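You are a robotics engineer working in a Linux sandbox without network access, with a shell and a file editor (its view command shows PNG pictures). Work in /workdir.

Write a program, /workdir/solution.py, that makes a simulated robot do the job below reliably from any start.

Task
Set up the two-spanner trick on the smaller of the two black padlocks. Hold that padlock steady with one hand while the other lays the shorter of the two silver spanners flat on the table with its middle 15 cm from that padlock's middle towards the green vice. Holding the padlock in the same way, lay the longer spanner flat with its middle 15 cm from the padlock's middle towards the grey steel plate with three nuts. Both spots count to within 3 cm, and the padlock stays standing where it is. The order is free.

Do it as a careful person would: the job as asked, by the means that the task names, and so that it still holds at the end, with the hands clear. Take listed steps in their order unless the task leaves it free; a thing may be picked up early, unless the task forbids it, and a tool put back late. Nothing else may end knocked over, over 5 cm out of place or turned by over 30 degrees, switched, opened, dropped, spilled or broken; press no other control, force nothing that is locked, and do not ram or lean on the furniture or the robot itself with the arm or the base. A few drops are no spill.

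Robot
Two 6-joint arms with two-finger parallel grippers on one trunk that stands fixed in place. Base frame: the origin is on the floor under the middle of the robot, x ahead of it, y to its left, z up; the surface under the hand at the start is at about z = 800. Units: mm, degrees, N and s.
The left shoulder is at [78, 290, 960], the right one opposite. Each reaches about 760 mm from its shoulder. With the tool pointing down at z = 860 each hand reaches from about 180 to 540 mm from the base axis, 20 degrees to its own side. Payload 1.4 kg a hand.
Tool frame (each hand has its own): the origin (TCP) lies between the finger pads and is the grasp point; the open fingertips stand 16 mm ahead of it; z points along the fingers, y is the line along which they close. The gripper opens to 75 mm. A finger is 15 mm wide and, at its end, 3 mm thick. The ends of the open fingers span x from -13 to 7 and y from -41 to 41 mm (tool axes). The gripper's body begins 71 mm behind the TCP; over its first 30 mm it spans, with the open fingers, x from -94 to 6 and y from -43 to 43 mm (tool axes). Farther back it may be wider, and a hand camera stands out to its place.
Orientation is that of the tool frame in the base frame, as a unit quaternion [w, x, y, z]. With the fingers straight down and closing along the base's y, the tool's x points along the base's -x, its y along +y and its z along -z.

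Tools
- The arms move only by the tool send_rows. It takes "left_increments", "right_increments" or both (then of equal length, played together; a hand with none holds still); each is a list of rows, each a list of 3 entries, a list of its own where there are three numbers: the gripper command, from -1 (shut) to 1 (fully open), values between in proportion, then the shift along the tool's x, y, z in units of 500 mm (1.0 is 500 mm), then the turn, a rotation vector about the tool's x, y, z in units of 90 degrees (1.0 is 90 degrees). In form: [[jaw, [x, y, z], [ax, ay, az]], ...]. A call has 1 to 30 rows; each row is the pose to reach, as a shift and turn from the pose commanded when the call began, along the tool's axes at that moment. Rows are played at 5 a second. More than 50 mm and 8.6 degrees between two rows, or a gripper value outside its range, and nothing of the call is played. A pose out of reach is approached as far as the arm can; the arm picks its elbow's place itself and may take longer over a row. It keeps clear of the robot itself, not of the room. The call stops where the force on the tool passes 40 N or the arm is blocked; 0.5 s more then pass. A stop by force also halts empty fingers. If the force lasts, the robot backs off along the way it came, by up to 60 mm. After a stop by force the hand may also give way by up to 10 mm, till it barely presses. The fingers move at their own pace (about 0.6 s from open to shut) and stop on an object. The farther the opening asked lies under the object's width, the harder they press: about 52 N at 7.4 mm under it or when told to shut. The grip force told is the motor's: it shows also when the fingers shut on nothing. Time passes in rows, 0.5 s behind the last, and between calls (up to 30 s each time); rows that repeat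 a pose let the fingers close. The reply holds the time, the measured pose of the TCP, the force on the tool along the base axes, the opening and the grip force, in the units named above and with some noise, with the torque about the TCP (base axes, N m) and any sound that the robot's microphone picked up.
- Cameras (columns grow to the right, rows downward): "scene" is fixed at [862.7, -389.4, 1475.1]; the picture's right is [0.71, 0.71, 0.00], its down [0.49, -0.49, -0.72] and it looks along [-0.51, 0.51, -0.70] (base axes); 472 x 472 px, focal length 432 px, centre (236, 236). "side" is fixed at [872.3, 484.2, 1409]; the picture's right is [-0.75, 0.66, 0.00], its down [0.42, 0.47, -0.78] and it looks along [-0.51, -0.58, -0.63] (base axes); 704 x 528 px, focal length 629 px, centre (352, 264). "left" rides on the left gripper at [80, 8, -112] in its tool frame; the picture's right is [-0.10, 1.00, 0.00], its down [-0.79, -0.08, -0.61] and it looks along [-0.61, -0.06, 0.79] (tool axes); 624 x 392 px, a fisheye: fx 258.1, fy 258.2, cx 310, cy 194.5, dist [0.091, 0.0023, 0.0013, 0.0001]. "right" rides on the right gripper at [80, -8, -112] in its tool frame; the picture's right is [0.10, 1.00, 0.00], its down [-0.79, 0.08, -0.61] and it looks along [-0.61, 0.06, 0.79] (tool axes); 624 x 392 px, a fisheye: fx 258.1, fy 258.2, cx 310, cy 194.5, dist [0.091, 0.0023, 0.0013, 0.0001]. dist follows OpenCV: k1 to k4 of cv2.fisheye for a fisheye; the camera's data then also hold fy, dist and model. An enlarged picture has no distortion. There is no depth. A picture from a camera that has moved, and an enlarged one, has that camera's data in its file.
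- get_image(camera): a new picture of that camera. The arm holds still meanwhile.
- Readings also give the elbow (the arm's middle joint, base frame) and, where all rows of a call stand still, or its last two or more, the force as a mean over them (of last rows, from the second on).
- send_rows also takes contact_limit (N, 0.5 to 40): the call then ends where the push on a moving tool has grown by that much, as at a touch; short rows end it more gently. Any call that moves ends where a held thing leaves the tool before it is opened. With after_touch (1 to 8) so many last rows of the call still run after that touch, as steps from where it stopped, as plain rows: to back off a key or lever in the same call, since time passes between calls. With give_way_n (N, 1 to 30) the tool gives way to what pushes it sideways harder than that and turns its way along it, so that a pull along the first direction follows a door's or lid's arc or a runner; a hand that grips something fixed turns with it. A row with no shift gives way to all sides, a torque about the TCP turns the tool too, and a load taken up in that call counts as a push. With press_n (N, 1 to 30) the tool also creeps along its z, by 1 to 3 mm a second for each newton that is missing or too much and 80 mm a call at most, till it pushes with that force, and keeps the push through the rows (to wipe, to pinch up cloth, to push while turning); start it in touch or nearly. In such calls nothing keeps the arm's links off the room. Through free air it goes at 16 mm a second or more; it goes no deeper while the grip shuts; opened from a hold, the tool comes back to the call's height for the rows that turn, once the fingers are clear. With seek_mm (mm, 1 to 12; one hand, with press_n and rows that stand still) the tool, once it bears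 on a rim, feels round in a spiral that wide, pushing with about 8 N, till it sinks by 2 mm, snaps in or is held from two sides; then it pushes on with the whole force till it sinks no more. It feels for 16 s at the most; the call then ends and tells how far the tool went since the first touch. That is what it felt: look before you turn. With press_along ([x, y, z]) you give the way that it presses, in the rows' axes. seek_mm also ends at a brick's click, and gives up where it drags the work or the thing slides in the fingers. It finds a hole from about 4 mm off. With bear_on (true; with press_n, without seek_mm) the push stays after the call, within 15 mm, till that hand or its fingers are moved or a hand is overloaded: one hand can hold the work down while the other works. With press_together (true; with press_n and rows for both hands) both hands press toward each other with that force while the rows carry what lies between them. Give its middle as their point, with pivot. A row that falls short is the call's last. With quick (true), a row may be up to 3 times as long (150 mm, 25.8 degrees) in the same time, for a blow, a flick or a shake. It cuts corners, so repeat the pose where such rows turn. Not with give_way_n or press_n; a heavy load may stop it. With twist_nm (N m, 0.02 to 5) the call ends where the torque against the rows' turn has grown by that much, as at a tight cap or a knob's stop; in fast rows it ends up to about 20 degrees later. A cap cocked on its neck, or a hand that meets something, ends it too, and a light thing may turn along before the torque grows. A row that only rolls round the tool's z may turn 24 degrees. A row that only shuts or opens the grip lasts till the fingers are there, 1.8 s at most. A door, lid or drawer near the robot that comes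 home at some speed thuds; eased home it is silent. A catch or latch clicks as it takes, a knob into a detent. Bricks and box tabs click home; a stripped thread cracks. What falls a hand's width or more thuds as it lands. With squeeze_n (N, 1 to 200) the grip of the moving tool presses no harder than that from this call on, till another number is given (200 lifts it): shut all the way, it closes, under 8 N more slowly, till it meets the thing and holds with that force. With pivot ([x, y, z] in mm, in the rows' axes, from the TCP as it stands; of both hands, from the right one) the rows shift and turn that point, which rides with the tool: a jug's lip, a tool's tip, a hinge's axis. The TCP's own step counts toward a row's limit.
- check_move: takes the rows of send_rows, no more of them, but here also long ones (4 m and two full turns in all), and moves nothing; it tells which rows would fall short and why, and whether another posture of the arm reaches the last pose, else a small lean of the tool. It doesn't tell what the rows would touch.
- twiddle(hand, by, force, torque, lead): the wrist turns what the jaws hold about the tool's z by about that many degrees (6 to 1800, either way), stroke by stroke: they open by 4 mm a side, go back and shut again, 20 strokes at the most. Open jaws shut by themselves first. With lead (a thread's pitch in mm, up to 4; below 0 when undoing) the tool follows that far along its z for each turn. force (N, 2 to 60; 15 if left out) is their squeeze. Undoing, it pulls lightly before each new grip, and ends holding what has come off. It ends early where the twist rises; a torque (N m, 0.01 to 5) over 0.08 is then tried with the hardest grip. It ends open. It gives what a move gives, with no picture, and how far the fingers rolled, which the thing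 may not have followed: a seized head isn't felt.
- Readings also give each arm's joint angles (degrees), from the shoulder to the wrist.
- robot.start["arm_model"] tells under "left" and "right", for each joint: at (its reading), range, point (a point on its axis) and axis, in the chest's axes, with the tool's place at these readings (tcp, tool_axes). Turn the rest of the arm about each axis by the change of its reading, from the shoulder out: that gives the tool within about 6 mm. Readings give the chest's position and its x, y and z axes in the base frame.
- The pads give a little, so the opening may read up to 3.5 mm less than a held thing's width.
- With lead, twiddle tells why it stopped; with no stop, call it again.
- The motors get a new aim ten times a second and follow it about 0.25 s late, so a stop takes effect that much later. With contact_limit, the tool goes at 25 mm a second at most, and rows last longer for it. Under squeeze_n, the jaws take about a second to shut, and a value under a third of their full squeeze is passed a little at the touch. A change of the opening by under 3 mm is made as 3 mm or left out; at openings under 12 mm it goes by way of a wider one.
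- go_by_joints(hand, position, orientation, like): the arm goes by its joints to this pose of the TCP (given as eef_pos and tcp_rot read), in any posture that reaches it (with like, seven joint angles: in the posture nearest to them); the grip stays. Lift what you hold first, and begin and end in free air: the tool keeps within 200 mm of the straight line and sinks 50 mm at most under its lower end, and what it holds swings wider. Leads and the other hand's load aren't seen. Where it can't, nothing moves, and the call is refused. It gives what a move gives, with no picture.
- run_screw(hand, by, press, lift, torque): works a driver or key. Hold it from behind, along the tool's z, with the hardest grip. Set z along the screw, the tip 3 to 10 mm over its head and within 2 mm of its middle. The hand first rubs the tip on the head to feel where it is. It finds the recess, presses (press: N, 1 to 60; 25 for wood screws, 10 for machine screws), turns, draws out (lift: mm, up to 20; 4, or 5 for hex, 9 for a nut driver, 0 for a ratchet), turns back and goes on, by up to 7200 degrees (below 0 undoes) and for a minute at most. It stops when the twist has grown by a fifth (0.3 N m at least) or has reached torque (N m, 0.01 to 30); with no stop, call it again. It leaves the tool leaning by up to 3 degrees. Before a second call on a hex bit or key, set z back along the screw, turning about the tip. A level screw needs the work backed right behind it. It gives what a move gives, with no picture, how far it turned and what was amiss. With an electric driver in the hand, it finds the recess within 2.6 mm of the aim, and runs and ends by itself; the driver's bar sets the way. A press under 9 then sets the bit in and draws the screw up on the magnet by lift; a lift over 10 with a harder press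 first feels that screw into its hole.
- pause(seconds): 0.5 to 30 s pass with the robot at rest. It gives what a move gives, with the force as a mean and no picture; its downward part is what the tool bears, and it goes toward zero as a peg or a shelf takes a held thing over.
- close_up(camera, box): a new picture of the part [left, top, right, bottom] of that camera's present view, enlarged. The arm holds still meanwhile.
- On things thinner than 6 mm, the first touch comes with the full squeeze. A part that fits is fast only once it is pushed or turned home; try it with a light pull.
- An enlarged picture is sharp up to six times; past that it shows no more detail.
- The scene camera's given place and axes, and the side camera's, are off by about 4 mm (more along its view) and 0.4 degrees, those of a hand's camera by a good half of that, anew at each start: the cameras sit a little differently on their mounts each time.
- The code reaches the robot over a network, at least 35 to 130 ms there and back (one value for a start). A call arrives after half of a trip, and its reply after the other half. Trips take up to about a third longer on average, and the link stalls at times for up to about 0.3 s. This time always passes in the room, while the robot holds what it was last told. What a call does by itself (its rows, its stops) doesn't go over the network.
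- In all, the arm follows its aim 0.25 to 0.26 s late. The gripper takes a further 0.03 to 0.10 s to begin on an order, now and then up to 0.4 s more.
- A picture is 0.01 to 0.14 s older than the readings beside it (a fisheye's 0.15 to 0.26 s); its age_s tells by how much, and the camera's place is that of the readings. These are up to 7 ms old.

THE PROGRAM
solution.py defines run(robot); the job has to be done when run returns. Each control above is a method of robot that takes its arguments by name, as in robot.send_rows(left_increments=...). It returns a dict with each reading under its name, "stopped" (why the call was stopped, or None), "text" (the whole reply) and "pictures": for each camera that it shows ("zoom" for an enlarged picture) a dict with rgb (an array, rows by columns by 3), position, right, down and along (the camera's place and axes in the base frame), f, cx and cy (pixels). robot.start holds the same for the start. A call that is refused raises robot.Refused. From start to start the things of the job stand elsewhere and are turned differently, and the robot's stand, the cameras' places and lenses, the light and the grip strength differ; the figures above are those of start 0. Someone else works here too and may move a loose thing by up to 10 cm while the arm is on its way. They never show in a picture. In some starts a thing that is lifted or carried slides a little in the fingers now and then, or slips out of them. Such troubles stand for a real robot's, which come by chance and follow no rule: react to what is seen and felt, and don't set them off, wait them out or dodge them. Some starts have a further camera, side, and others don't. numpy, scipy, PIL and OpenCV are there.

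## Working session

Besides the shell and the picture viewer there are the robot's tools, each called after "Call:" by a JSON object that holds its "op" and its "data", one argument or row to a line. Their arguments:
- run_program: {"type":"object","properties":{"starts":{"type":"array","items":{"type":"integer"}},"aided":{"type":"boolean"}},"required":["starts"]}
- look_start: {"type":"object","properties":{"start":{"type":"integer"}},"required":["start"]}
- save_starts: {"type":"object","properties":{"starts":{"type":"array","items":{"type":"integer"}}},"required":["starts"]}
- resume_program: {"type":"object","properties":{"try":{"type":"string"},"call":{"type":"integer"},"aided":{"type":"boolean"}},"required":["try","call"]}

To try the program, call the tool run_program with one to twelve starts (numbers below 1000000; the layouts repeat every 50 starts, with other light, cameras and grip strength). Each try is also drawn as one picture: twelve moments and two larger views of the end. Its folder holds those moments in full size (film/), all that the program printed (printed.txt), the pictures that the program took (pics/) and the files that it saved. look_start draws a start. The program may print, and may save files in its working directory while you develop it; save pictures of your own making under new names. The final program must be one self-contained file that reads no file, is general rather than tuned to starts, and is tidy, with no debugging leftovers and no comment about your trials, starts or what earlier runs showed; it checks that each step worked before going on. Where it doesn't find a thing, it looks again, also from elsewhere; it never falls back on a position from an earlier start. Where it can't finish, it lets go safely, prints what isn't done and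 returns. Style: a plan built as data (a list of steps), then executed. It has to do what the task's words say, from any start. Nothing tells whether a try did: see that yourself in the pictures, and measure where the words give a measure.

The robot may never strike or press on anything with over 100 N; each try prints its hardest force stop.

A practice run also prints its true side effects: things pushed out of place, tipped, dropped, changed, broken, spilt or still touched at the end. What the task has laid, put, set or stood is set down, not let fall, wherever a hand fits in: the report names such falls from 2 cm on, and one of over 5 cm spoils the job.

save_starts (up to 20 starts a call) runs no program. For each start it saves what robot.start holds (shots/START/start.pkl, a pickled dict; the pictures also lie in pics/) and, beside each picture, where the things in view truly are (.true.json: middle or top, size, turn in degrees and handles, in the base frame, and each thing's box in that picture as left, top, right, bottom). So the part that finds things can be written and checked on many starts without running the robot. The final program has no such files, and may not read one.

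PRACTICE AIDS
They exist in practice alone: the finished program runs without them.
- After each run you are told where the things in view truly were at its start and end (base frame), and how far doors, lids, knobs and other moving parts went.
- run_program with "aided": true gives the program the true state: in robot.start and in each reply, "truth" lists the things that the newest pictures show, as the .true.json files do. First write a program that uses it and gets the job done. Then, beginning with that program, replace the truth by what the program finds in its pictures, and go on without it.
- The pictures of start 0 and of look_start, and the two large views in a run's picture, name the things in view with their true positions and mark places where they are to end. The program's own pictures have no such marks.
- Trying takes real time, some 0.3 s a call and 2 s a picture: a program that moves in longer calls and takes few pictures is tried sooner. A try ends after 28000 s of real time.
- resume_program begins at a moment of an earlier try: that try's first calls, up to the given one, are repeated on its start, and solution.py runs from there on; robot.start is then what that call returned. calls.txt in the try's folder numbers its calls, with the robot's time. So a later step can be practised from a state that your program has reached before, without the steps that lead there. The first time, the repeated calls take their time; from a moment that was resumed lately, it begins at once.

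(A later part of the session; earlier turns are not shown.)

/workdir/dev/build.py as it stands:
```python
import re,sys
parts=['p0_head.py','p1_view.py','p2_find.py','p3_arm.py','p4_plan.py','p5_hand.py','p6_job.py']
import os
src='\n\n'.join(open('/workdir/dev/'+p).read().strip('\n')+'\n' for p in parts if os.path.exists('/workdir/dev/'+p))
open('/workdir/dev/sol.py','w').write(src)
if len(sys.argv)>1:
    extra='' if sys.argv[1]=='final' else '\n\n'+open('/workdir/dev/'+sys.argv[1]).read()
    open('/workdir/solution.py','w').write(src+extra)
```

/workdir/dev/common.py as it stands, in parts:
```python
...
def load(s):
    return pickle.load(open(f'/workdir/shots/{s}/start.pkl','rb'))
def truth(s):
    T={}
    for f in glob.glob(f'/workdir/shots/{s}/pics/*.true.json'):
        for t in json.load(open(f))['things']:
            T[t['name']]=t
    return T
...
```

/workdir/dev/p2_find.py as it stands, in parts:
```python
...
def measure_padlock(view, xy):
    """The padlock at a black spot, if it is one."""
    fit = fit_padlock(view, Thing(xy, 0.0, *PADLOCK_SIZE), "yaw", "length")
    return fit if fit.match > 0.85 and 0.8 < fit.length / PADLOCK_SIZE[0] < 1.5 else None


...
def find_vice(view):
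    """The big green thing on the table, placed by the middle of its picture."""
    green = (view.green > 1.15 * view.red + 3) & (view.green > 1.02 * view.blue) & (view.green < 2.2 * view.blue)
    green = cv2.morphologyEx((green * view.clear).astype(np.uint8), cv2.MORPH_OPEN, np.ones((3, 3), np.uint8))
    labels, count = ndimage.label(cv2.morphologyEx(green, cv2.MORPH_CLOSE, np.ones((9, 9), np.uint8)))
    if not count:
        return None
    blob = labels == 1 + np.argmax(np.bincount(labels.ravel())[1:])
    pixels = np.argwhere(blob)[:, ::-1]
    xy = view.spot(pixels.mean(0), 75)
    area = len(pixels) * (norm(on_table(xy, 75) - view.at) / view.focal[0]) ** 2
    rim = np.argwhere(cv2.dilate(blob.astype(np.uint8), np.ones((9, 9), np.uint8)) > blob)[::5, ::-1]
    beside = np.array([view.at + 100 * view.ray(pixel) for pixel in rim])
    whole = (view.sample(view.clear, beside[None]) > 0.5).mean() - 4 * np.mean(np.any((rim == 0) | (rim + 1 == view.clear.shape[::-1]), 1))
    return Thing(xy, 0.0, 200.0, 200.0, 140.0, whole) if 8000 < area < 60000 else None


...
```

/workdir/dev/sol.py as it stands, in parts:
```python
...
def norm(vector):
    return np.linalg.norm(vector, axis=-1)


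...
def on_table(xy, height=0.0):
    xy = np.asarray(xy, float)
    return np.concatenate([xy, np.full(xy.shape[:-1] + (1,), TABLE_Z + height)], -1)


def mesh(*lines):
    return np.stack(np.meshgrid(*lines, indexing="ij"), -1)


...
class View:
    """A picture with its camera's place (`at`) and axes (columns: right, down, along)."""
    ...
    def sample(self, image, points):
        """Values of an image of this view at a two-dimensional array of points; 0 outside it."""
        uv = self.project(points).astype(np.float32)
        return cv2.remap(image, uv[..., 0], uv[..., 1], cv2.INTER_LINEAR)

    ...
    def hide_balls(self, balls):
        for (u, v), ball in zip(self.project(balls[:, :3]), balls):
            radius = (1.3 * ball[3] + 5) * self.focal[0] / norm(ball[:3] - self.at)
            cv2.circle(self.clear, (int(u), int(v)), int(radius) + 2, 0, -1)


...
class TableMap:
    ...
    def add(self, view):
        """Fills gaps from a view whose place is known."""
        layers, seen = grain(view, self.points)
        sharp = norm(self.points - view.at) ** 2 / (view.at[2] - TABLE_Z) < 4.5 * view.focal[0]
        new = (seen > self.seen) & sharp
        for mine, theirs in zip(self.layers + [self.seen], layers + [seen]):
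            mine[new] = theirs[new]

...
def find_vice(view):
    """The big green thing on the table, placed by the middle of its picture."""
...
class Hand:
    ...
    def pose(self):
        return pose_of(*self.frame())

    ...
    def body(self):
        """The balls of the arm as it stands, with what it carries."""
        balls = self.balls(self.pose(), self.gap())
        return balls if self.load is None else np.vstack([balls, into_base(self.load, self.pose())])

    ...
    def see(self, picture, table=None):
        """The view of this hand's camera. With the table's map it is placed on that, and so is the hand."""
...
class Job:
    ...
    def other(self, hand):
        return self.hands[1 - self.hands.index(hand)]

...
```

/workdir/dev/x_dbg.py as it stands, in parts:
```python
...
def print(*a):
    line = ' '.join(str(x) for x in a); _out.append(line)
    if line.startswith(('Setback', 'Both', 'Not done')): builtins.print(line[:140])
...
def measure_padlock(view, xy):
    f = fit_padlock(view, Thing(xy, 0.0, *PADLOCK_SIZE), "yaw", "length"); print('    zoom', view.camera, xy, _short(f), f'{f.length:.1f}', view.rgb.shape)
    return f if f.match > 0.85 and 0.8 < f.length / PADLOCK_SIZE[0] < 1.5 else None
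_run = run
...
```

View /workdir/runs/013_start96/film.png

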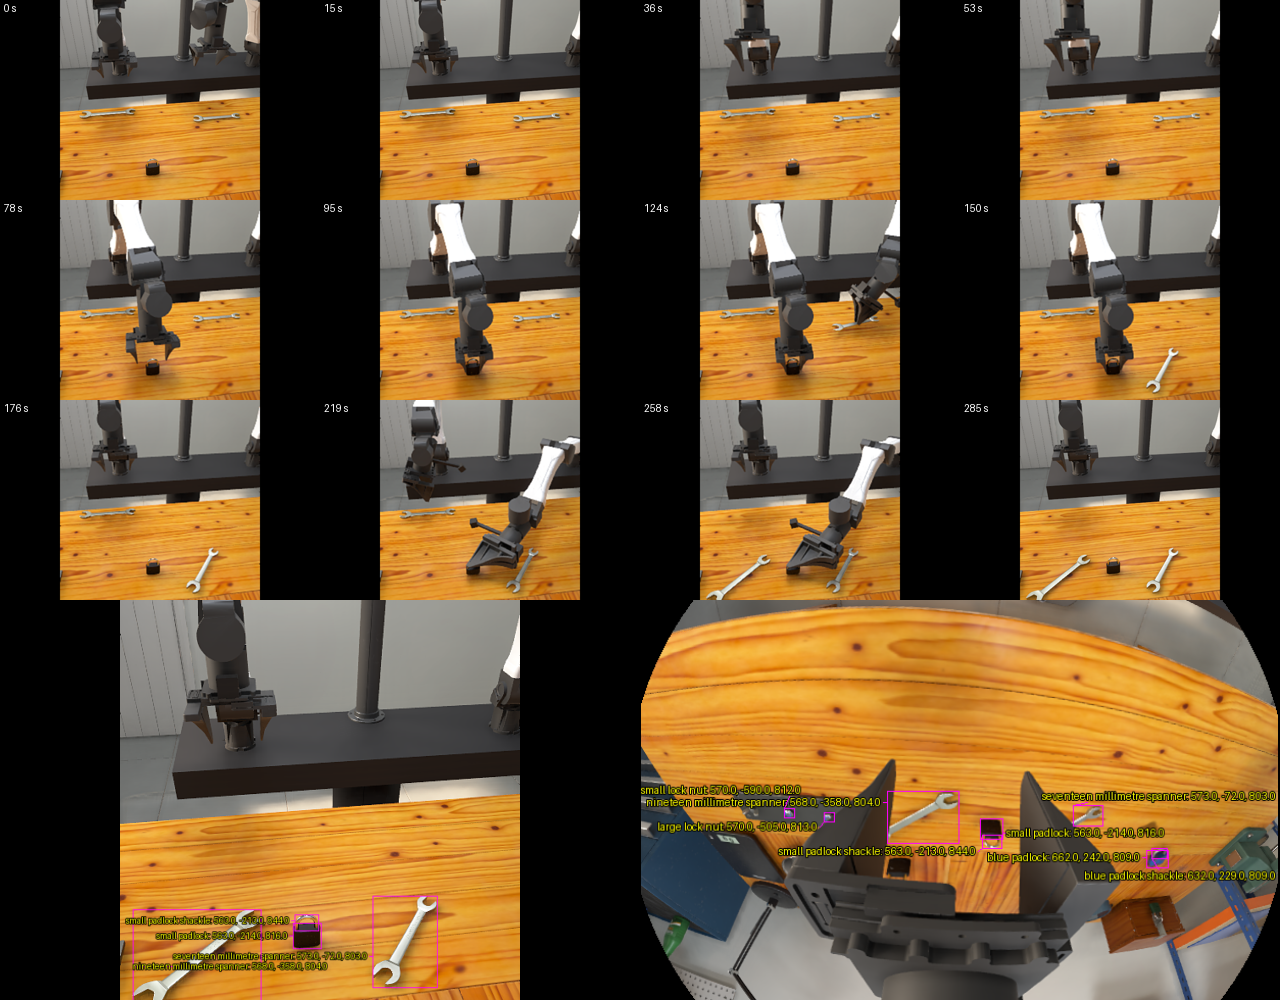

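```bash
cd /workdir && for s in 68 75 82 96; do echo == $s; grep "survey" runs/013_start$s/dbg.txt | sed 's/clutter.*//' | cut -c1-330; done; grep -v "zoom\|settle\|survey" runs/013_start68/dbg.txt | cut -c1-170 | sed -n 20,70p
```

```text
== 68
[13s #15] survey {'vice': '(628,697 y0 200x200 m0.78)', 'plate': '(620,-488 y-90 247x78 m0.97)', 'short spanner': '(439,75 y89 180x36 m0.93)', 'long spanner': '(385,-144 y89 205x41 m0.94)', 'padlock': '(501,41 y-89 38x15 m1.00)'} 
[108s #74] survey {'vice': '(628,697 y0 200x200 m0.78)', 'plate': '(620,-488 y-90 247x78 m0.97)', 'short spanner': '(528,187 y-86 179x36 m0.94)', 'long spanner': '(385,-144 y89 205x41 m0.94)', 'padlock': '(500,43 y-89 38x15 m1.00)'} 
[256s #173] survey {'vice': '(628,697 y0 200x200 m0.78)', 'plate': '(621,-488 y-90 248x76 m0.98)', 'short spanner': '(528,187 y-86 179x36 m0.94)', 'long spanner': '(537,-107 y84 206x41 m0.96)', 'padlock': '(501,45 y-89 38x15 m0.95)'} 
== 75
[53s #29] survey {'vice': '(582,567 y0 200x200 m1.00)', 'plate': '(569,-593 y-90 247x76 m1.00)', 'short spanner': '(538,202 y89 177x35 m0.91)', 'long spanner': '(316,-186 y89 205x41 m0.95)', 'padlock': '(485,-71 y-90 38x15 m1.00)'} 
[141s #92] survey {'vice': '(582,567 y0 200x200 m1.00)', 'plate': '(569,-593 y-90 247x76 m1.00)', 'short spanner': '(510,76 y90 177x35 m0.89)', 'long spanner': '(316,-186 y89 205x41 m0.95)', 'padlock': '(486,-69 y-89 38x15 m1.00)'} 
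[280s #167] survey {'vice': '(582,567 y0 200x200 m1.00)', 'plate': '(569,-593 y-90 247x76 m1.00)', 'short spanner': '(508,76 y89 178x36 m0.93)', 'long spanner': '(511,-217 y84 206x41 m0.95)', 'padlock': '(486,-70 y-89 38x15 m0.99)'} 
== 82
[44s #26] survey {'vice': '(621,560 y0 200x200 m0.97)', 'plate': '(618,-585 y-90 244x79 m0.99)', 'short spanner': '(314,65 y89 176x35 m0.94)', 'long spanner': '(406,-404 y89 204x41 m0.96)', 'padlock': '(612,-98 y-89 38x15 m0.99)'} 
[130s #84] survey {'vice': '(621,560 y0 200x200 m0.97)', 'plate': '(618,-585 y-90 244x79 m0.99)', 'short spanner': '(616,53 y-45 180x36 m0.94)', 'long spanner': '(406,-404 y89 204x41 m0.95)', 'padlock': '(611,-98 y-90 38x15 m0.99)'} 
[239s #145] survey {'vice': '(621,560 y0 200x200 m0.97)', 'plate': '(618,-585 y-90 244x79 m0.99)', 'short spanner': '(616,53 y-45 180x36 m0.94)', 'long spanner': '(615,-247 y-31 207x41 m0.93)', 'padlock': '(609,-96 y-90 38x15 m0.99)'} 
== 96
[58s #31] survey {'vice': '(568,570 y0 200x200 m1.00)', 'plate': '(560,-603 y-90 250x80 m0.99)', 'short spanner': '(336,40 y89 181x36 m0.94)', 'long spanner': '(261,-357 y89 208x42 m0.95)', 'padlock': '(556,-224 y90 39x15 m0.98)'} 
[163s #104] survey {'vice': '(568,570 y0 200x200 m1.00)', 'plate': '(560,-603 y-90 250x80 m0.99)', 'short spanner': '(560,-71 y-38 181x36 m0.95)', 'long spanner': '(261,-357 y89 208x42 m0.95)', 'padlock': '(554,-221 y-90 38x15 m0.98)'} 
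[274s #161] survey {'vice': '(568,570 y0 200x200 m1.00)', 'plate': '(560,-603 y-90 250x80 m0.99)', 'short spanner': '(560,-71 y-38 181x36 m0.96)', 'long spanner': '(555,-363 y-48 199x40 m0.73)', 'padlock': '(551,-220 y-90 38x15 m0.98)'} 
[79s #49]    look left True [0.5 1.4 1.9] [-2.1 11.1 -0.9] at [525.6 192.6 835.  -85.7  24.6   0.1]
[89s #54] release left [511.3 195.6 889.8 -85.3  23.8   0.9] gap 36.1 0.1
[90s #56]    look left True [0.6 1.4 1.8] [-2.6  9.  -0.7] at [511.  193.9 890.1 -85.4  23.8   0.9]
[90s #56]     sight short spanner 2.8 (528,189 y-86 180x36 m0.97) spot [528.7 186.9]
[90s #56] lay left [511.  193.9 890.1 -85.4  23.8   0.9] gap 36.1 0.2
[101s #61] release right [481.1  29.1 907.5   1.9  27.8   0.6] gap 60.8 0.0
[107s #65]    look left True [0.3 0.4 1.8] [-7.1  4.1  2.1] at [ 285.4  295.3 1015.3    0.1    6.5   -0.1]
[108s #67]    look right True [ 2.   1.1 -4.2] [-2.4  0.8  0.2] at [ 288.3 -294.5 1016.8   -0.6    6.7    0.2]
[108s #74] plan ['hold:l', 'take:r', 'carry:r', 'lay:r', 'rest:r', 'release:l', 'rest:l']
[129s #78]    look left True [0.6 0.7 1.9] [-2.2  7.  -1.4] at [485.3  57.9 902.9   1.7  25.1   0.5]
[129s #78]     sight padlock 1.3 (500,42 y-89 39x15 m0.95) [-2.2  7.  -1.4]
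[129s #78]   approach left [[496.4, 42.1, 834.6, 0.4, 24.0, 0.0]]
[135s #83]    look left False [0.6 0.7 1.9] [-2.2  7.  -1.4] at [489.3  45.5 862.1   0.3  24.1  -0.2]
[135s #83]     sight padlock 0.8 (500,42 y-89 39x15 m0.95) [-2.9  6.4 -1.3]
[139s #87]    look left False [0.6 0.7 1.9] [-2.9  6.4 -1.3] at [496.7  41.4 834.6   0.4  23.9  -0.1]
[139s #87]     sight padlock 1.2 (500,42 y-89 39x15 m0.95) [-3.7  5.6 -1.1]
[150s #95] hold left [496.   42.9 834.8   0.4  23.7   0.1] gap 37.6 9.9
[158s #99]    look right True [ 0.4  3.  -4.4] [-5.2 -7.7  0.1] at [ 363.4 -164.7  886.8   89.5   18.3    2.1]
[158s #99]     sight long spanner 1.3 (385,-143 y89 205x41 m0.94) spot [ 533.4 -104.2]
[158s #99]   approach right [[384.6, -147.5, 817.5, 89.3, 19.4, 0.2], [533.1, -109.3, 817.5, 85.1, 19.4, 0.2]]
[164s #103]    look right True [ 0.5  3.1 -4.4] [-4.8 -8.1 -0.4] at [ 377.3 -151.8  841.3   89.    19.5    0.4]
Setback: the long spanner isn't where it was
[167s #104] release right [ 356.6 -161.1  902.1   88.9   19.     1.7] gap 35.2 0.1
[168s #106]    look right True [ 0.4  3.2 -4.3] [-5.  -8.3 -0. ] at [ 356.5 -161.2  902.6   89.    18.9    1.8]
[168s #107]   find again (418,-202 y90 205x41 m0.92)
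[168s #107] plan ['take:r', 'carry:r', 'lay:r', 'rest:r', 'release:l', 'rest:l']
[176s #111]    look right True [ 1.   3.1 -4.4] [-4.7 -6.7  0.2] at [ 398.7 -210.4  887.3   90.    20.9   -0.4]
[176s #111]     sight long spanner 1.7 (418,-201 y90 205x41 m0.94) spot [ 533.4 -104.2]
[176s #111]   approach right [[417.6, -206.0, 817.5, 89.9, 20.3, -0.2], [532.9, -109.3, 817.5, 84.9, 20.3, -0.2]]
[181s #114]    look right True [ 1.   3.  -4.3] [-4.3 -6.3 -0. ] at [ 413.4 -206.5  842.6   90.2   20.6   -0.2]
[181s #114]     sight long spanner 0.5 (418,-201 y90 205x41 m0.97) spot [ 533.4 -104.2]
[191s #121] take right [ 419.7 -205.8  827.9   90.    20.2   -0.2] gap 15.0 59.5
Setback: the spanner slipped out of the right hand
[196s #124] release right [ 460.1 -162.5  914.1   87.7   20.5   -2. ] gap 0.0 43.1
[197s #126]    look right True [ 1.   3.3 -4.3] [-4.5 -6.9 -0.9] at [ 459.9 -163.1  913.2   87.6   20.6   -1.8]
[197s #127]   find again (479,-153 y88 205x41 m0.94)
[197s #127] plan ['take:r', 'carry:r', 'lay:r', 'rest:r', 'release:l', 'rest:l']
[206s #131]    look right True [ 0.9  3.2 -4.2] [-4.6 -5.4 -0.1] at [ 456.8 -163.6  886.2   88.3   20.     0. ]
[206s #131]     sight long spanner 1.6 (478,-151 y88 205x41 m0.93) spot [ 533.4 -104.2]
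[206s #131]   approach right [[478.4, -155.5, 817.5, 88.2, 20.7, 0.1], [533.0, -108.3, 817.5, 85.5, 20.7, 0.1]]
[210s #134]    look right True [ 0.7  3.2 -4.2] [-4.3 -5.9 -0.3] at [ 470.4 -158.2  840.3   88.3   20.2    0.3]
[210s #134]     sight long spanner 0.7 (479,-151 y88 205x41 m0.97) spot [ 533.4 -104.2]
[221s #142] take right [ 476.8 -157.1  826.8   88.4   20.     0.5] gap 14.8 58.7
[223s #143] carry right [ 538.  -106.7  847.8   85.7   21.5   -1.5] gap 14.8 58.6
[224s #145]    look right True [ 0.8  3.4 -4.4] [-3.5 -7.4 -1.8] at [ 538.8 -108.1  846.3   85.6   21.6   -1.3]
[238s #155] release right [ 523.2 -114.2  889.1   85.1   21.3   -2.2] gap 37.9 0.1
[239s #157]    look right True [ 0.9  3.5 -4.2] [-4.4 -6.3 -2.3] at [ 522.3 -113.1  888.6   85.3   21.3   -2.2]
[239s #157]     sight long spanner 5.4 (537,-104 y84 205x41 m0.97) spot [ 533.4 -104.2]
[239s #157] lay right [ 522.3 -113.1  888.6   85.3   21.3   -2.2] gap 37.9 0.0
[248s #161] release left [475.8  54.8 895.8   0.4  22.8   0.7] gap 60.8 0.0
[254s #165]    look left True [0.3 0.4 1.9] [-6.8  4.6  2.2] at [ 284.4  299.  1013.5   -0.1    4.9   -0.4]
```

```bash
cd /workdir/dev && python3 - <<'E'
from common import *
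seen=set()
for s in range(50):
    T=truth(s); tb=np.array(T['wooden table top']['top'][:2])
    for k,t in T.items():
        if ('vice' in k or 'plate' in k or 'nut' in k) and k not in seen:
            seen.add(k); print(s,k,{a:b for a,b in t.items() if a!='name'},tb)
import pickle
from sol import *
log=pickle.load(open('../runs/013_start82/log.pkl','rb'))
ims=[]
for i,(n,kw,r) in enumerate(log[:30]):
    if n=='get_image' and kw['camera']!='scene': ims.append(r['pictures'][kw['camera']]['rgb'][...,::-1])
cv2.imwrite('o.jpg',np.vstack([np.hstack(ims[:2]),np.hstack(ims[2:4])]))
E
```

```text
2 large lock nut {'centre': [520.0, -405.0, 813.0], 'size': [22.0, 19.0, 10.0], 'yaw': -90.0, 'tilt': 0, 'foot_top_z': [808.0, 818.0], 'box': [93, 225, 103, 236]} [625. -50.]
2 small lock nut {'centre': [520.0, -490.0, 812.0], 'size': [20.0, 17.0, 8.0], 'yaw': -90.0, 'tilt': 0, 'foot_top_z': [808.0, 816.0]} [625. -50.]
2 wing nut {'centre': [520.0, -575.0, 818.0], 'size': [39.0, 13.0, 20.0], 'yaw': -90.0, 'tilt': 0, 'foot_top_z': [808.0, 828.0], 'box': [39, 222, 52, 232]} [625. -50.]
11 vice jaw {'centre': [620.0, 670.0, 870.0], 'moves': 'slides', 'axis': [0.0, 1.0, 0.0], 'now': -0.0, 'shut_open': [0.0, 80.0], 'box': [457, 245, 494, 322]} [ 675. -100.]
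```

View /workdir/dev/o.jpg

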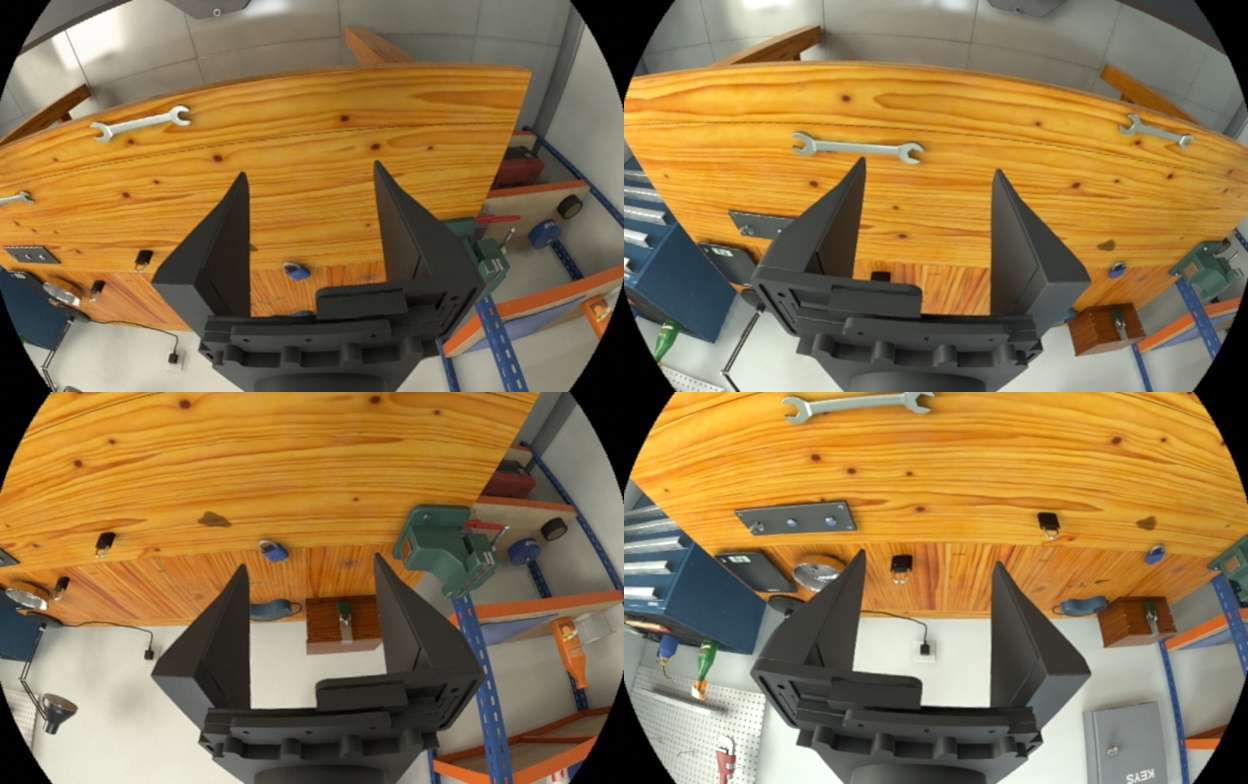

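```bash
cd /workdir/dev && cat > t_vice.py <<'E'
from common import *
from sol import *
import glob,sys
np.set_printoptions(precision=0,suppress=True,linewidth=170)
class R: 
    def __init__(s,d): s.start=d
tiles=[]
for f in sorted(glob.glob('/workdir/runs/01[23]*/log.pkl')):
    s=int(f.split('start')[1].split('/')[0]); T=truth(s%50); tb=np.array(T['wooden table top']['top'][:2])
    log=pickle.load(open(f,'rb')); j=Job(R(log[0][2])); n=0
    for name,kw,r in log[1:]:
        j.readings.update(r)
        if name=='get_image':
            c=kw['camera']; n+=1
            if c=='scene':
                v=View(r['pictures'][c]); [v.hide_balls(h.body()) for h in j.hands]
            else:
                h=j.hands[c=='right']; v=h.see(r['pictures'][c],j.table); v.hide_balls(j.other(h).body())
            if h.pose()[2]<980: break
            t=find_vice(v) if v.placed else None
            if t:
                ray=on_table(t.xy,75)-v.at
                print(s,c,n,v.at,'m%.2f'%t.match,[ (v.at+ray*(800+hh-v.at[2])/ray[2])[:2]-tb for hh in (75,50,30)])
                if t.match>0.7:
                    P=on_table(tb+mesh(np.arange(150,-250,-1.),np.arange(900,500,-1.)),10)
                    im=np.dstack([v.sample(v.rgb[...,k].astype(np.float32),P) for k in (2,1,0)]).astype(np.uint8).copy()
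                    cv2.drawMarker(im,(900-770,150+55),(0,0,255)); cv2.drawMarker(im,(900-690,150+55),(255,0,0)); cv2.putText(im,f'{s}{c}',(5,20),0,0.6,(255,255,255),2); tiles.append(im)
tiles+= [0*tiles[0]]*(-len(tiles)%4)
cv2.imwrite('o.jpg',np.vstack([np.hstack(tiles[i:i+4]) for i in range(0,min(len(tiles),8),4)]))
E
python3 t_vice.py
```

```text
57 left 4 [ 273.  298. 1128.] m0.92 [array([-99., 701.]), array([-64., 726.]), array([-37., 746.])]
62 right 2 [ 202. -308. 1113.] m0.80 [array([-76., 708.]), array([-34., 799.]), array([ -0., 872.])]
68 left 1 [ 201.  310. 1115.] m0.78 [array([-97., 747.]), array([-53., 788.]), array([-17., 820.])]
75 right 2 [ 202. -309. 1117.] m0.81 [array([-74., 714.]), array([-33., 804.]), array([  0., 876.])]
75 left 4 [ 268.  293. 1133.] m1.00 [array([-93., 717.]), array([-63., 744.]), array([-38., 765.])]
82 right 2 [ 201. -308. 1115.] m0.91 [array([-99., 670.]), array([-55., 757.]), array([-19., 826.])]
82 left 4 [ 269.  296. 1124.] m0.97 [array([-104.,  710.]), array([-68., 736.]), array([-40., 757.])]
82 right 5 [ 272. -296. 1131.] m0.92 [array([-90., 604.]), array([-55., 677.]), array([-27., 736.])]
96 left 4 [ 271.  296. 1137.] m1.00 [array([-106.,  723.]), array([-77., 749.]), array([-55., 770.])]
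```

View /workdir/dev/o.jpg

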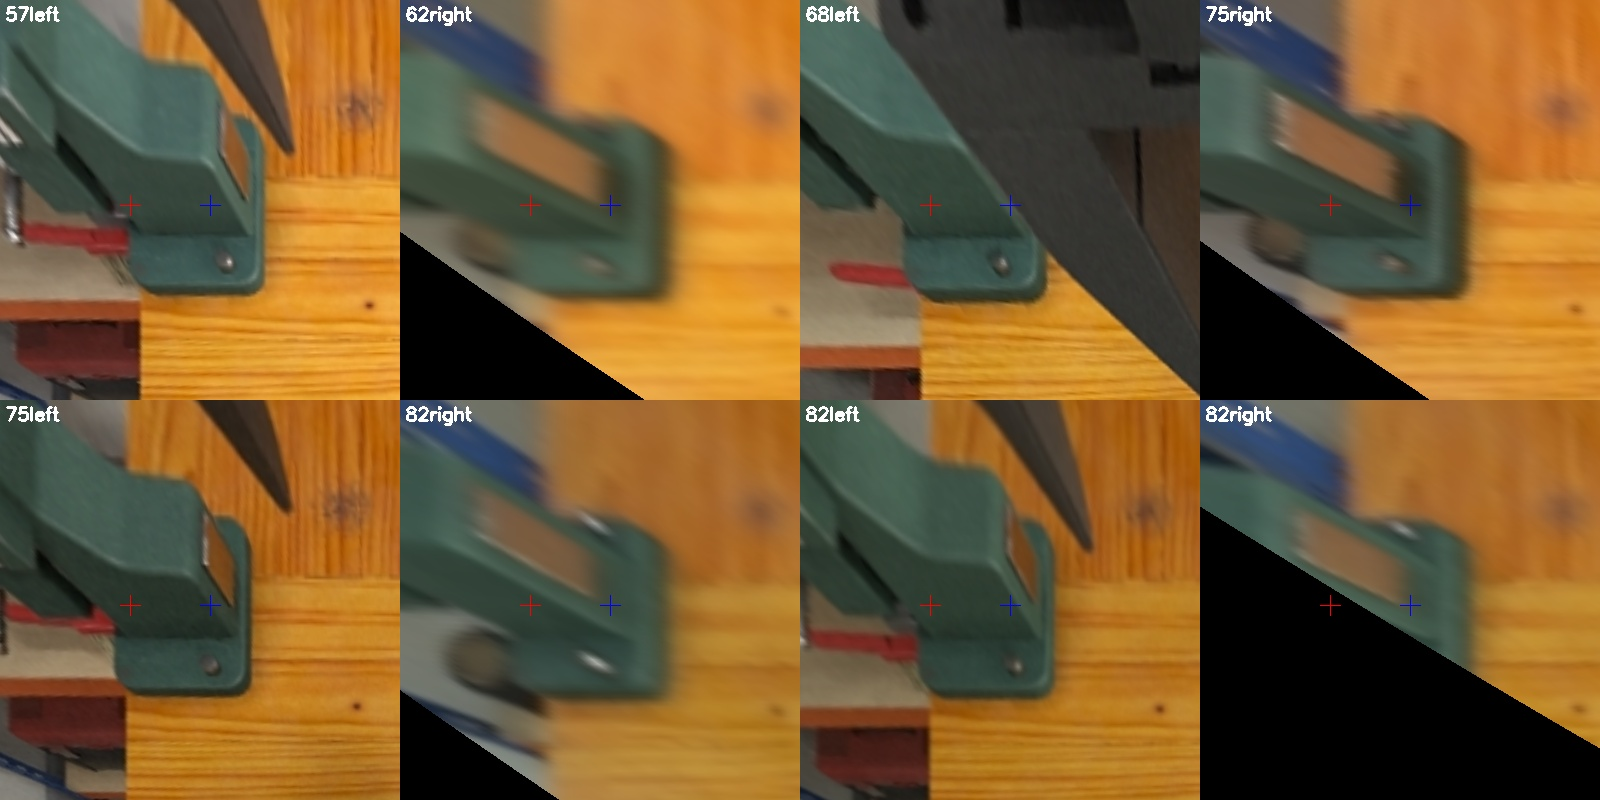

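```bash
cd /workdir/dev && sed -i 's/view.spot(pixels.mean(0), 75)/view.spot(pixels.mean(0), 50)/; s/norm(on_table(xy, 75) - view.at)/norm(on_table(xy, 50) - view.at)/; s/fit.match > 0.85 and/fit.match > 0.9 and/' p2_find.py && sed -i 's/f.match > 0.85/f.match > 0.9/' x_dbg.py && python3 build.py x_dbg.py && cat > chk.py <<'E'
import sys,numpy as np
from common import truth
# start padx pady shortx shorty longx longy
for line in sys.stdin:
    a=[float(x) for x in line.split()]
    if not a: continue
    T=truth(int(a[0])%50); tb=np.array(T['wooden table top']['top'][:2]); p0=np.array(T['small padlock']['centre'][:2])
    p,s,l=np.reshape(a[1:],(3,2))
    def err(q,goal,p): d=goal-p; return np.linalg.norm(q-p-150*d/np.linalg.norm(d))
    print(int(a[0]),'padlock moved %.0f'%np.linalg.norm(p-p0),'short %.0f/%.0f'%(err(s,tb+[-55,705],p),err(s,tb+[-55,705],p0)),'long %.0f/%.0f'%(err(l,tb+[-105,-440],p),err(l,tb+[-105,-440],p0)))
E
python3 chk.py <<'E'
68 502 41 528 181 536 -109
96 563 -214 573 -72 568 -358
82 610 -98 617 50 616 -250
75 488 -70 508 72 512 -218
E
```

```text
68 padlock moved 4 short 14/13 long 4/1
96 padlock moved 5 short 8/8 long 6/8
82 padlock moved 3 short 7/9 long 4/1
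75 padlock moved 2 short 12/10 long 1/2
```

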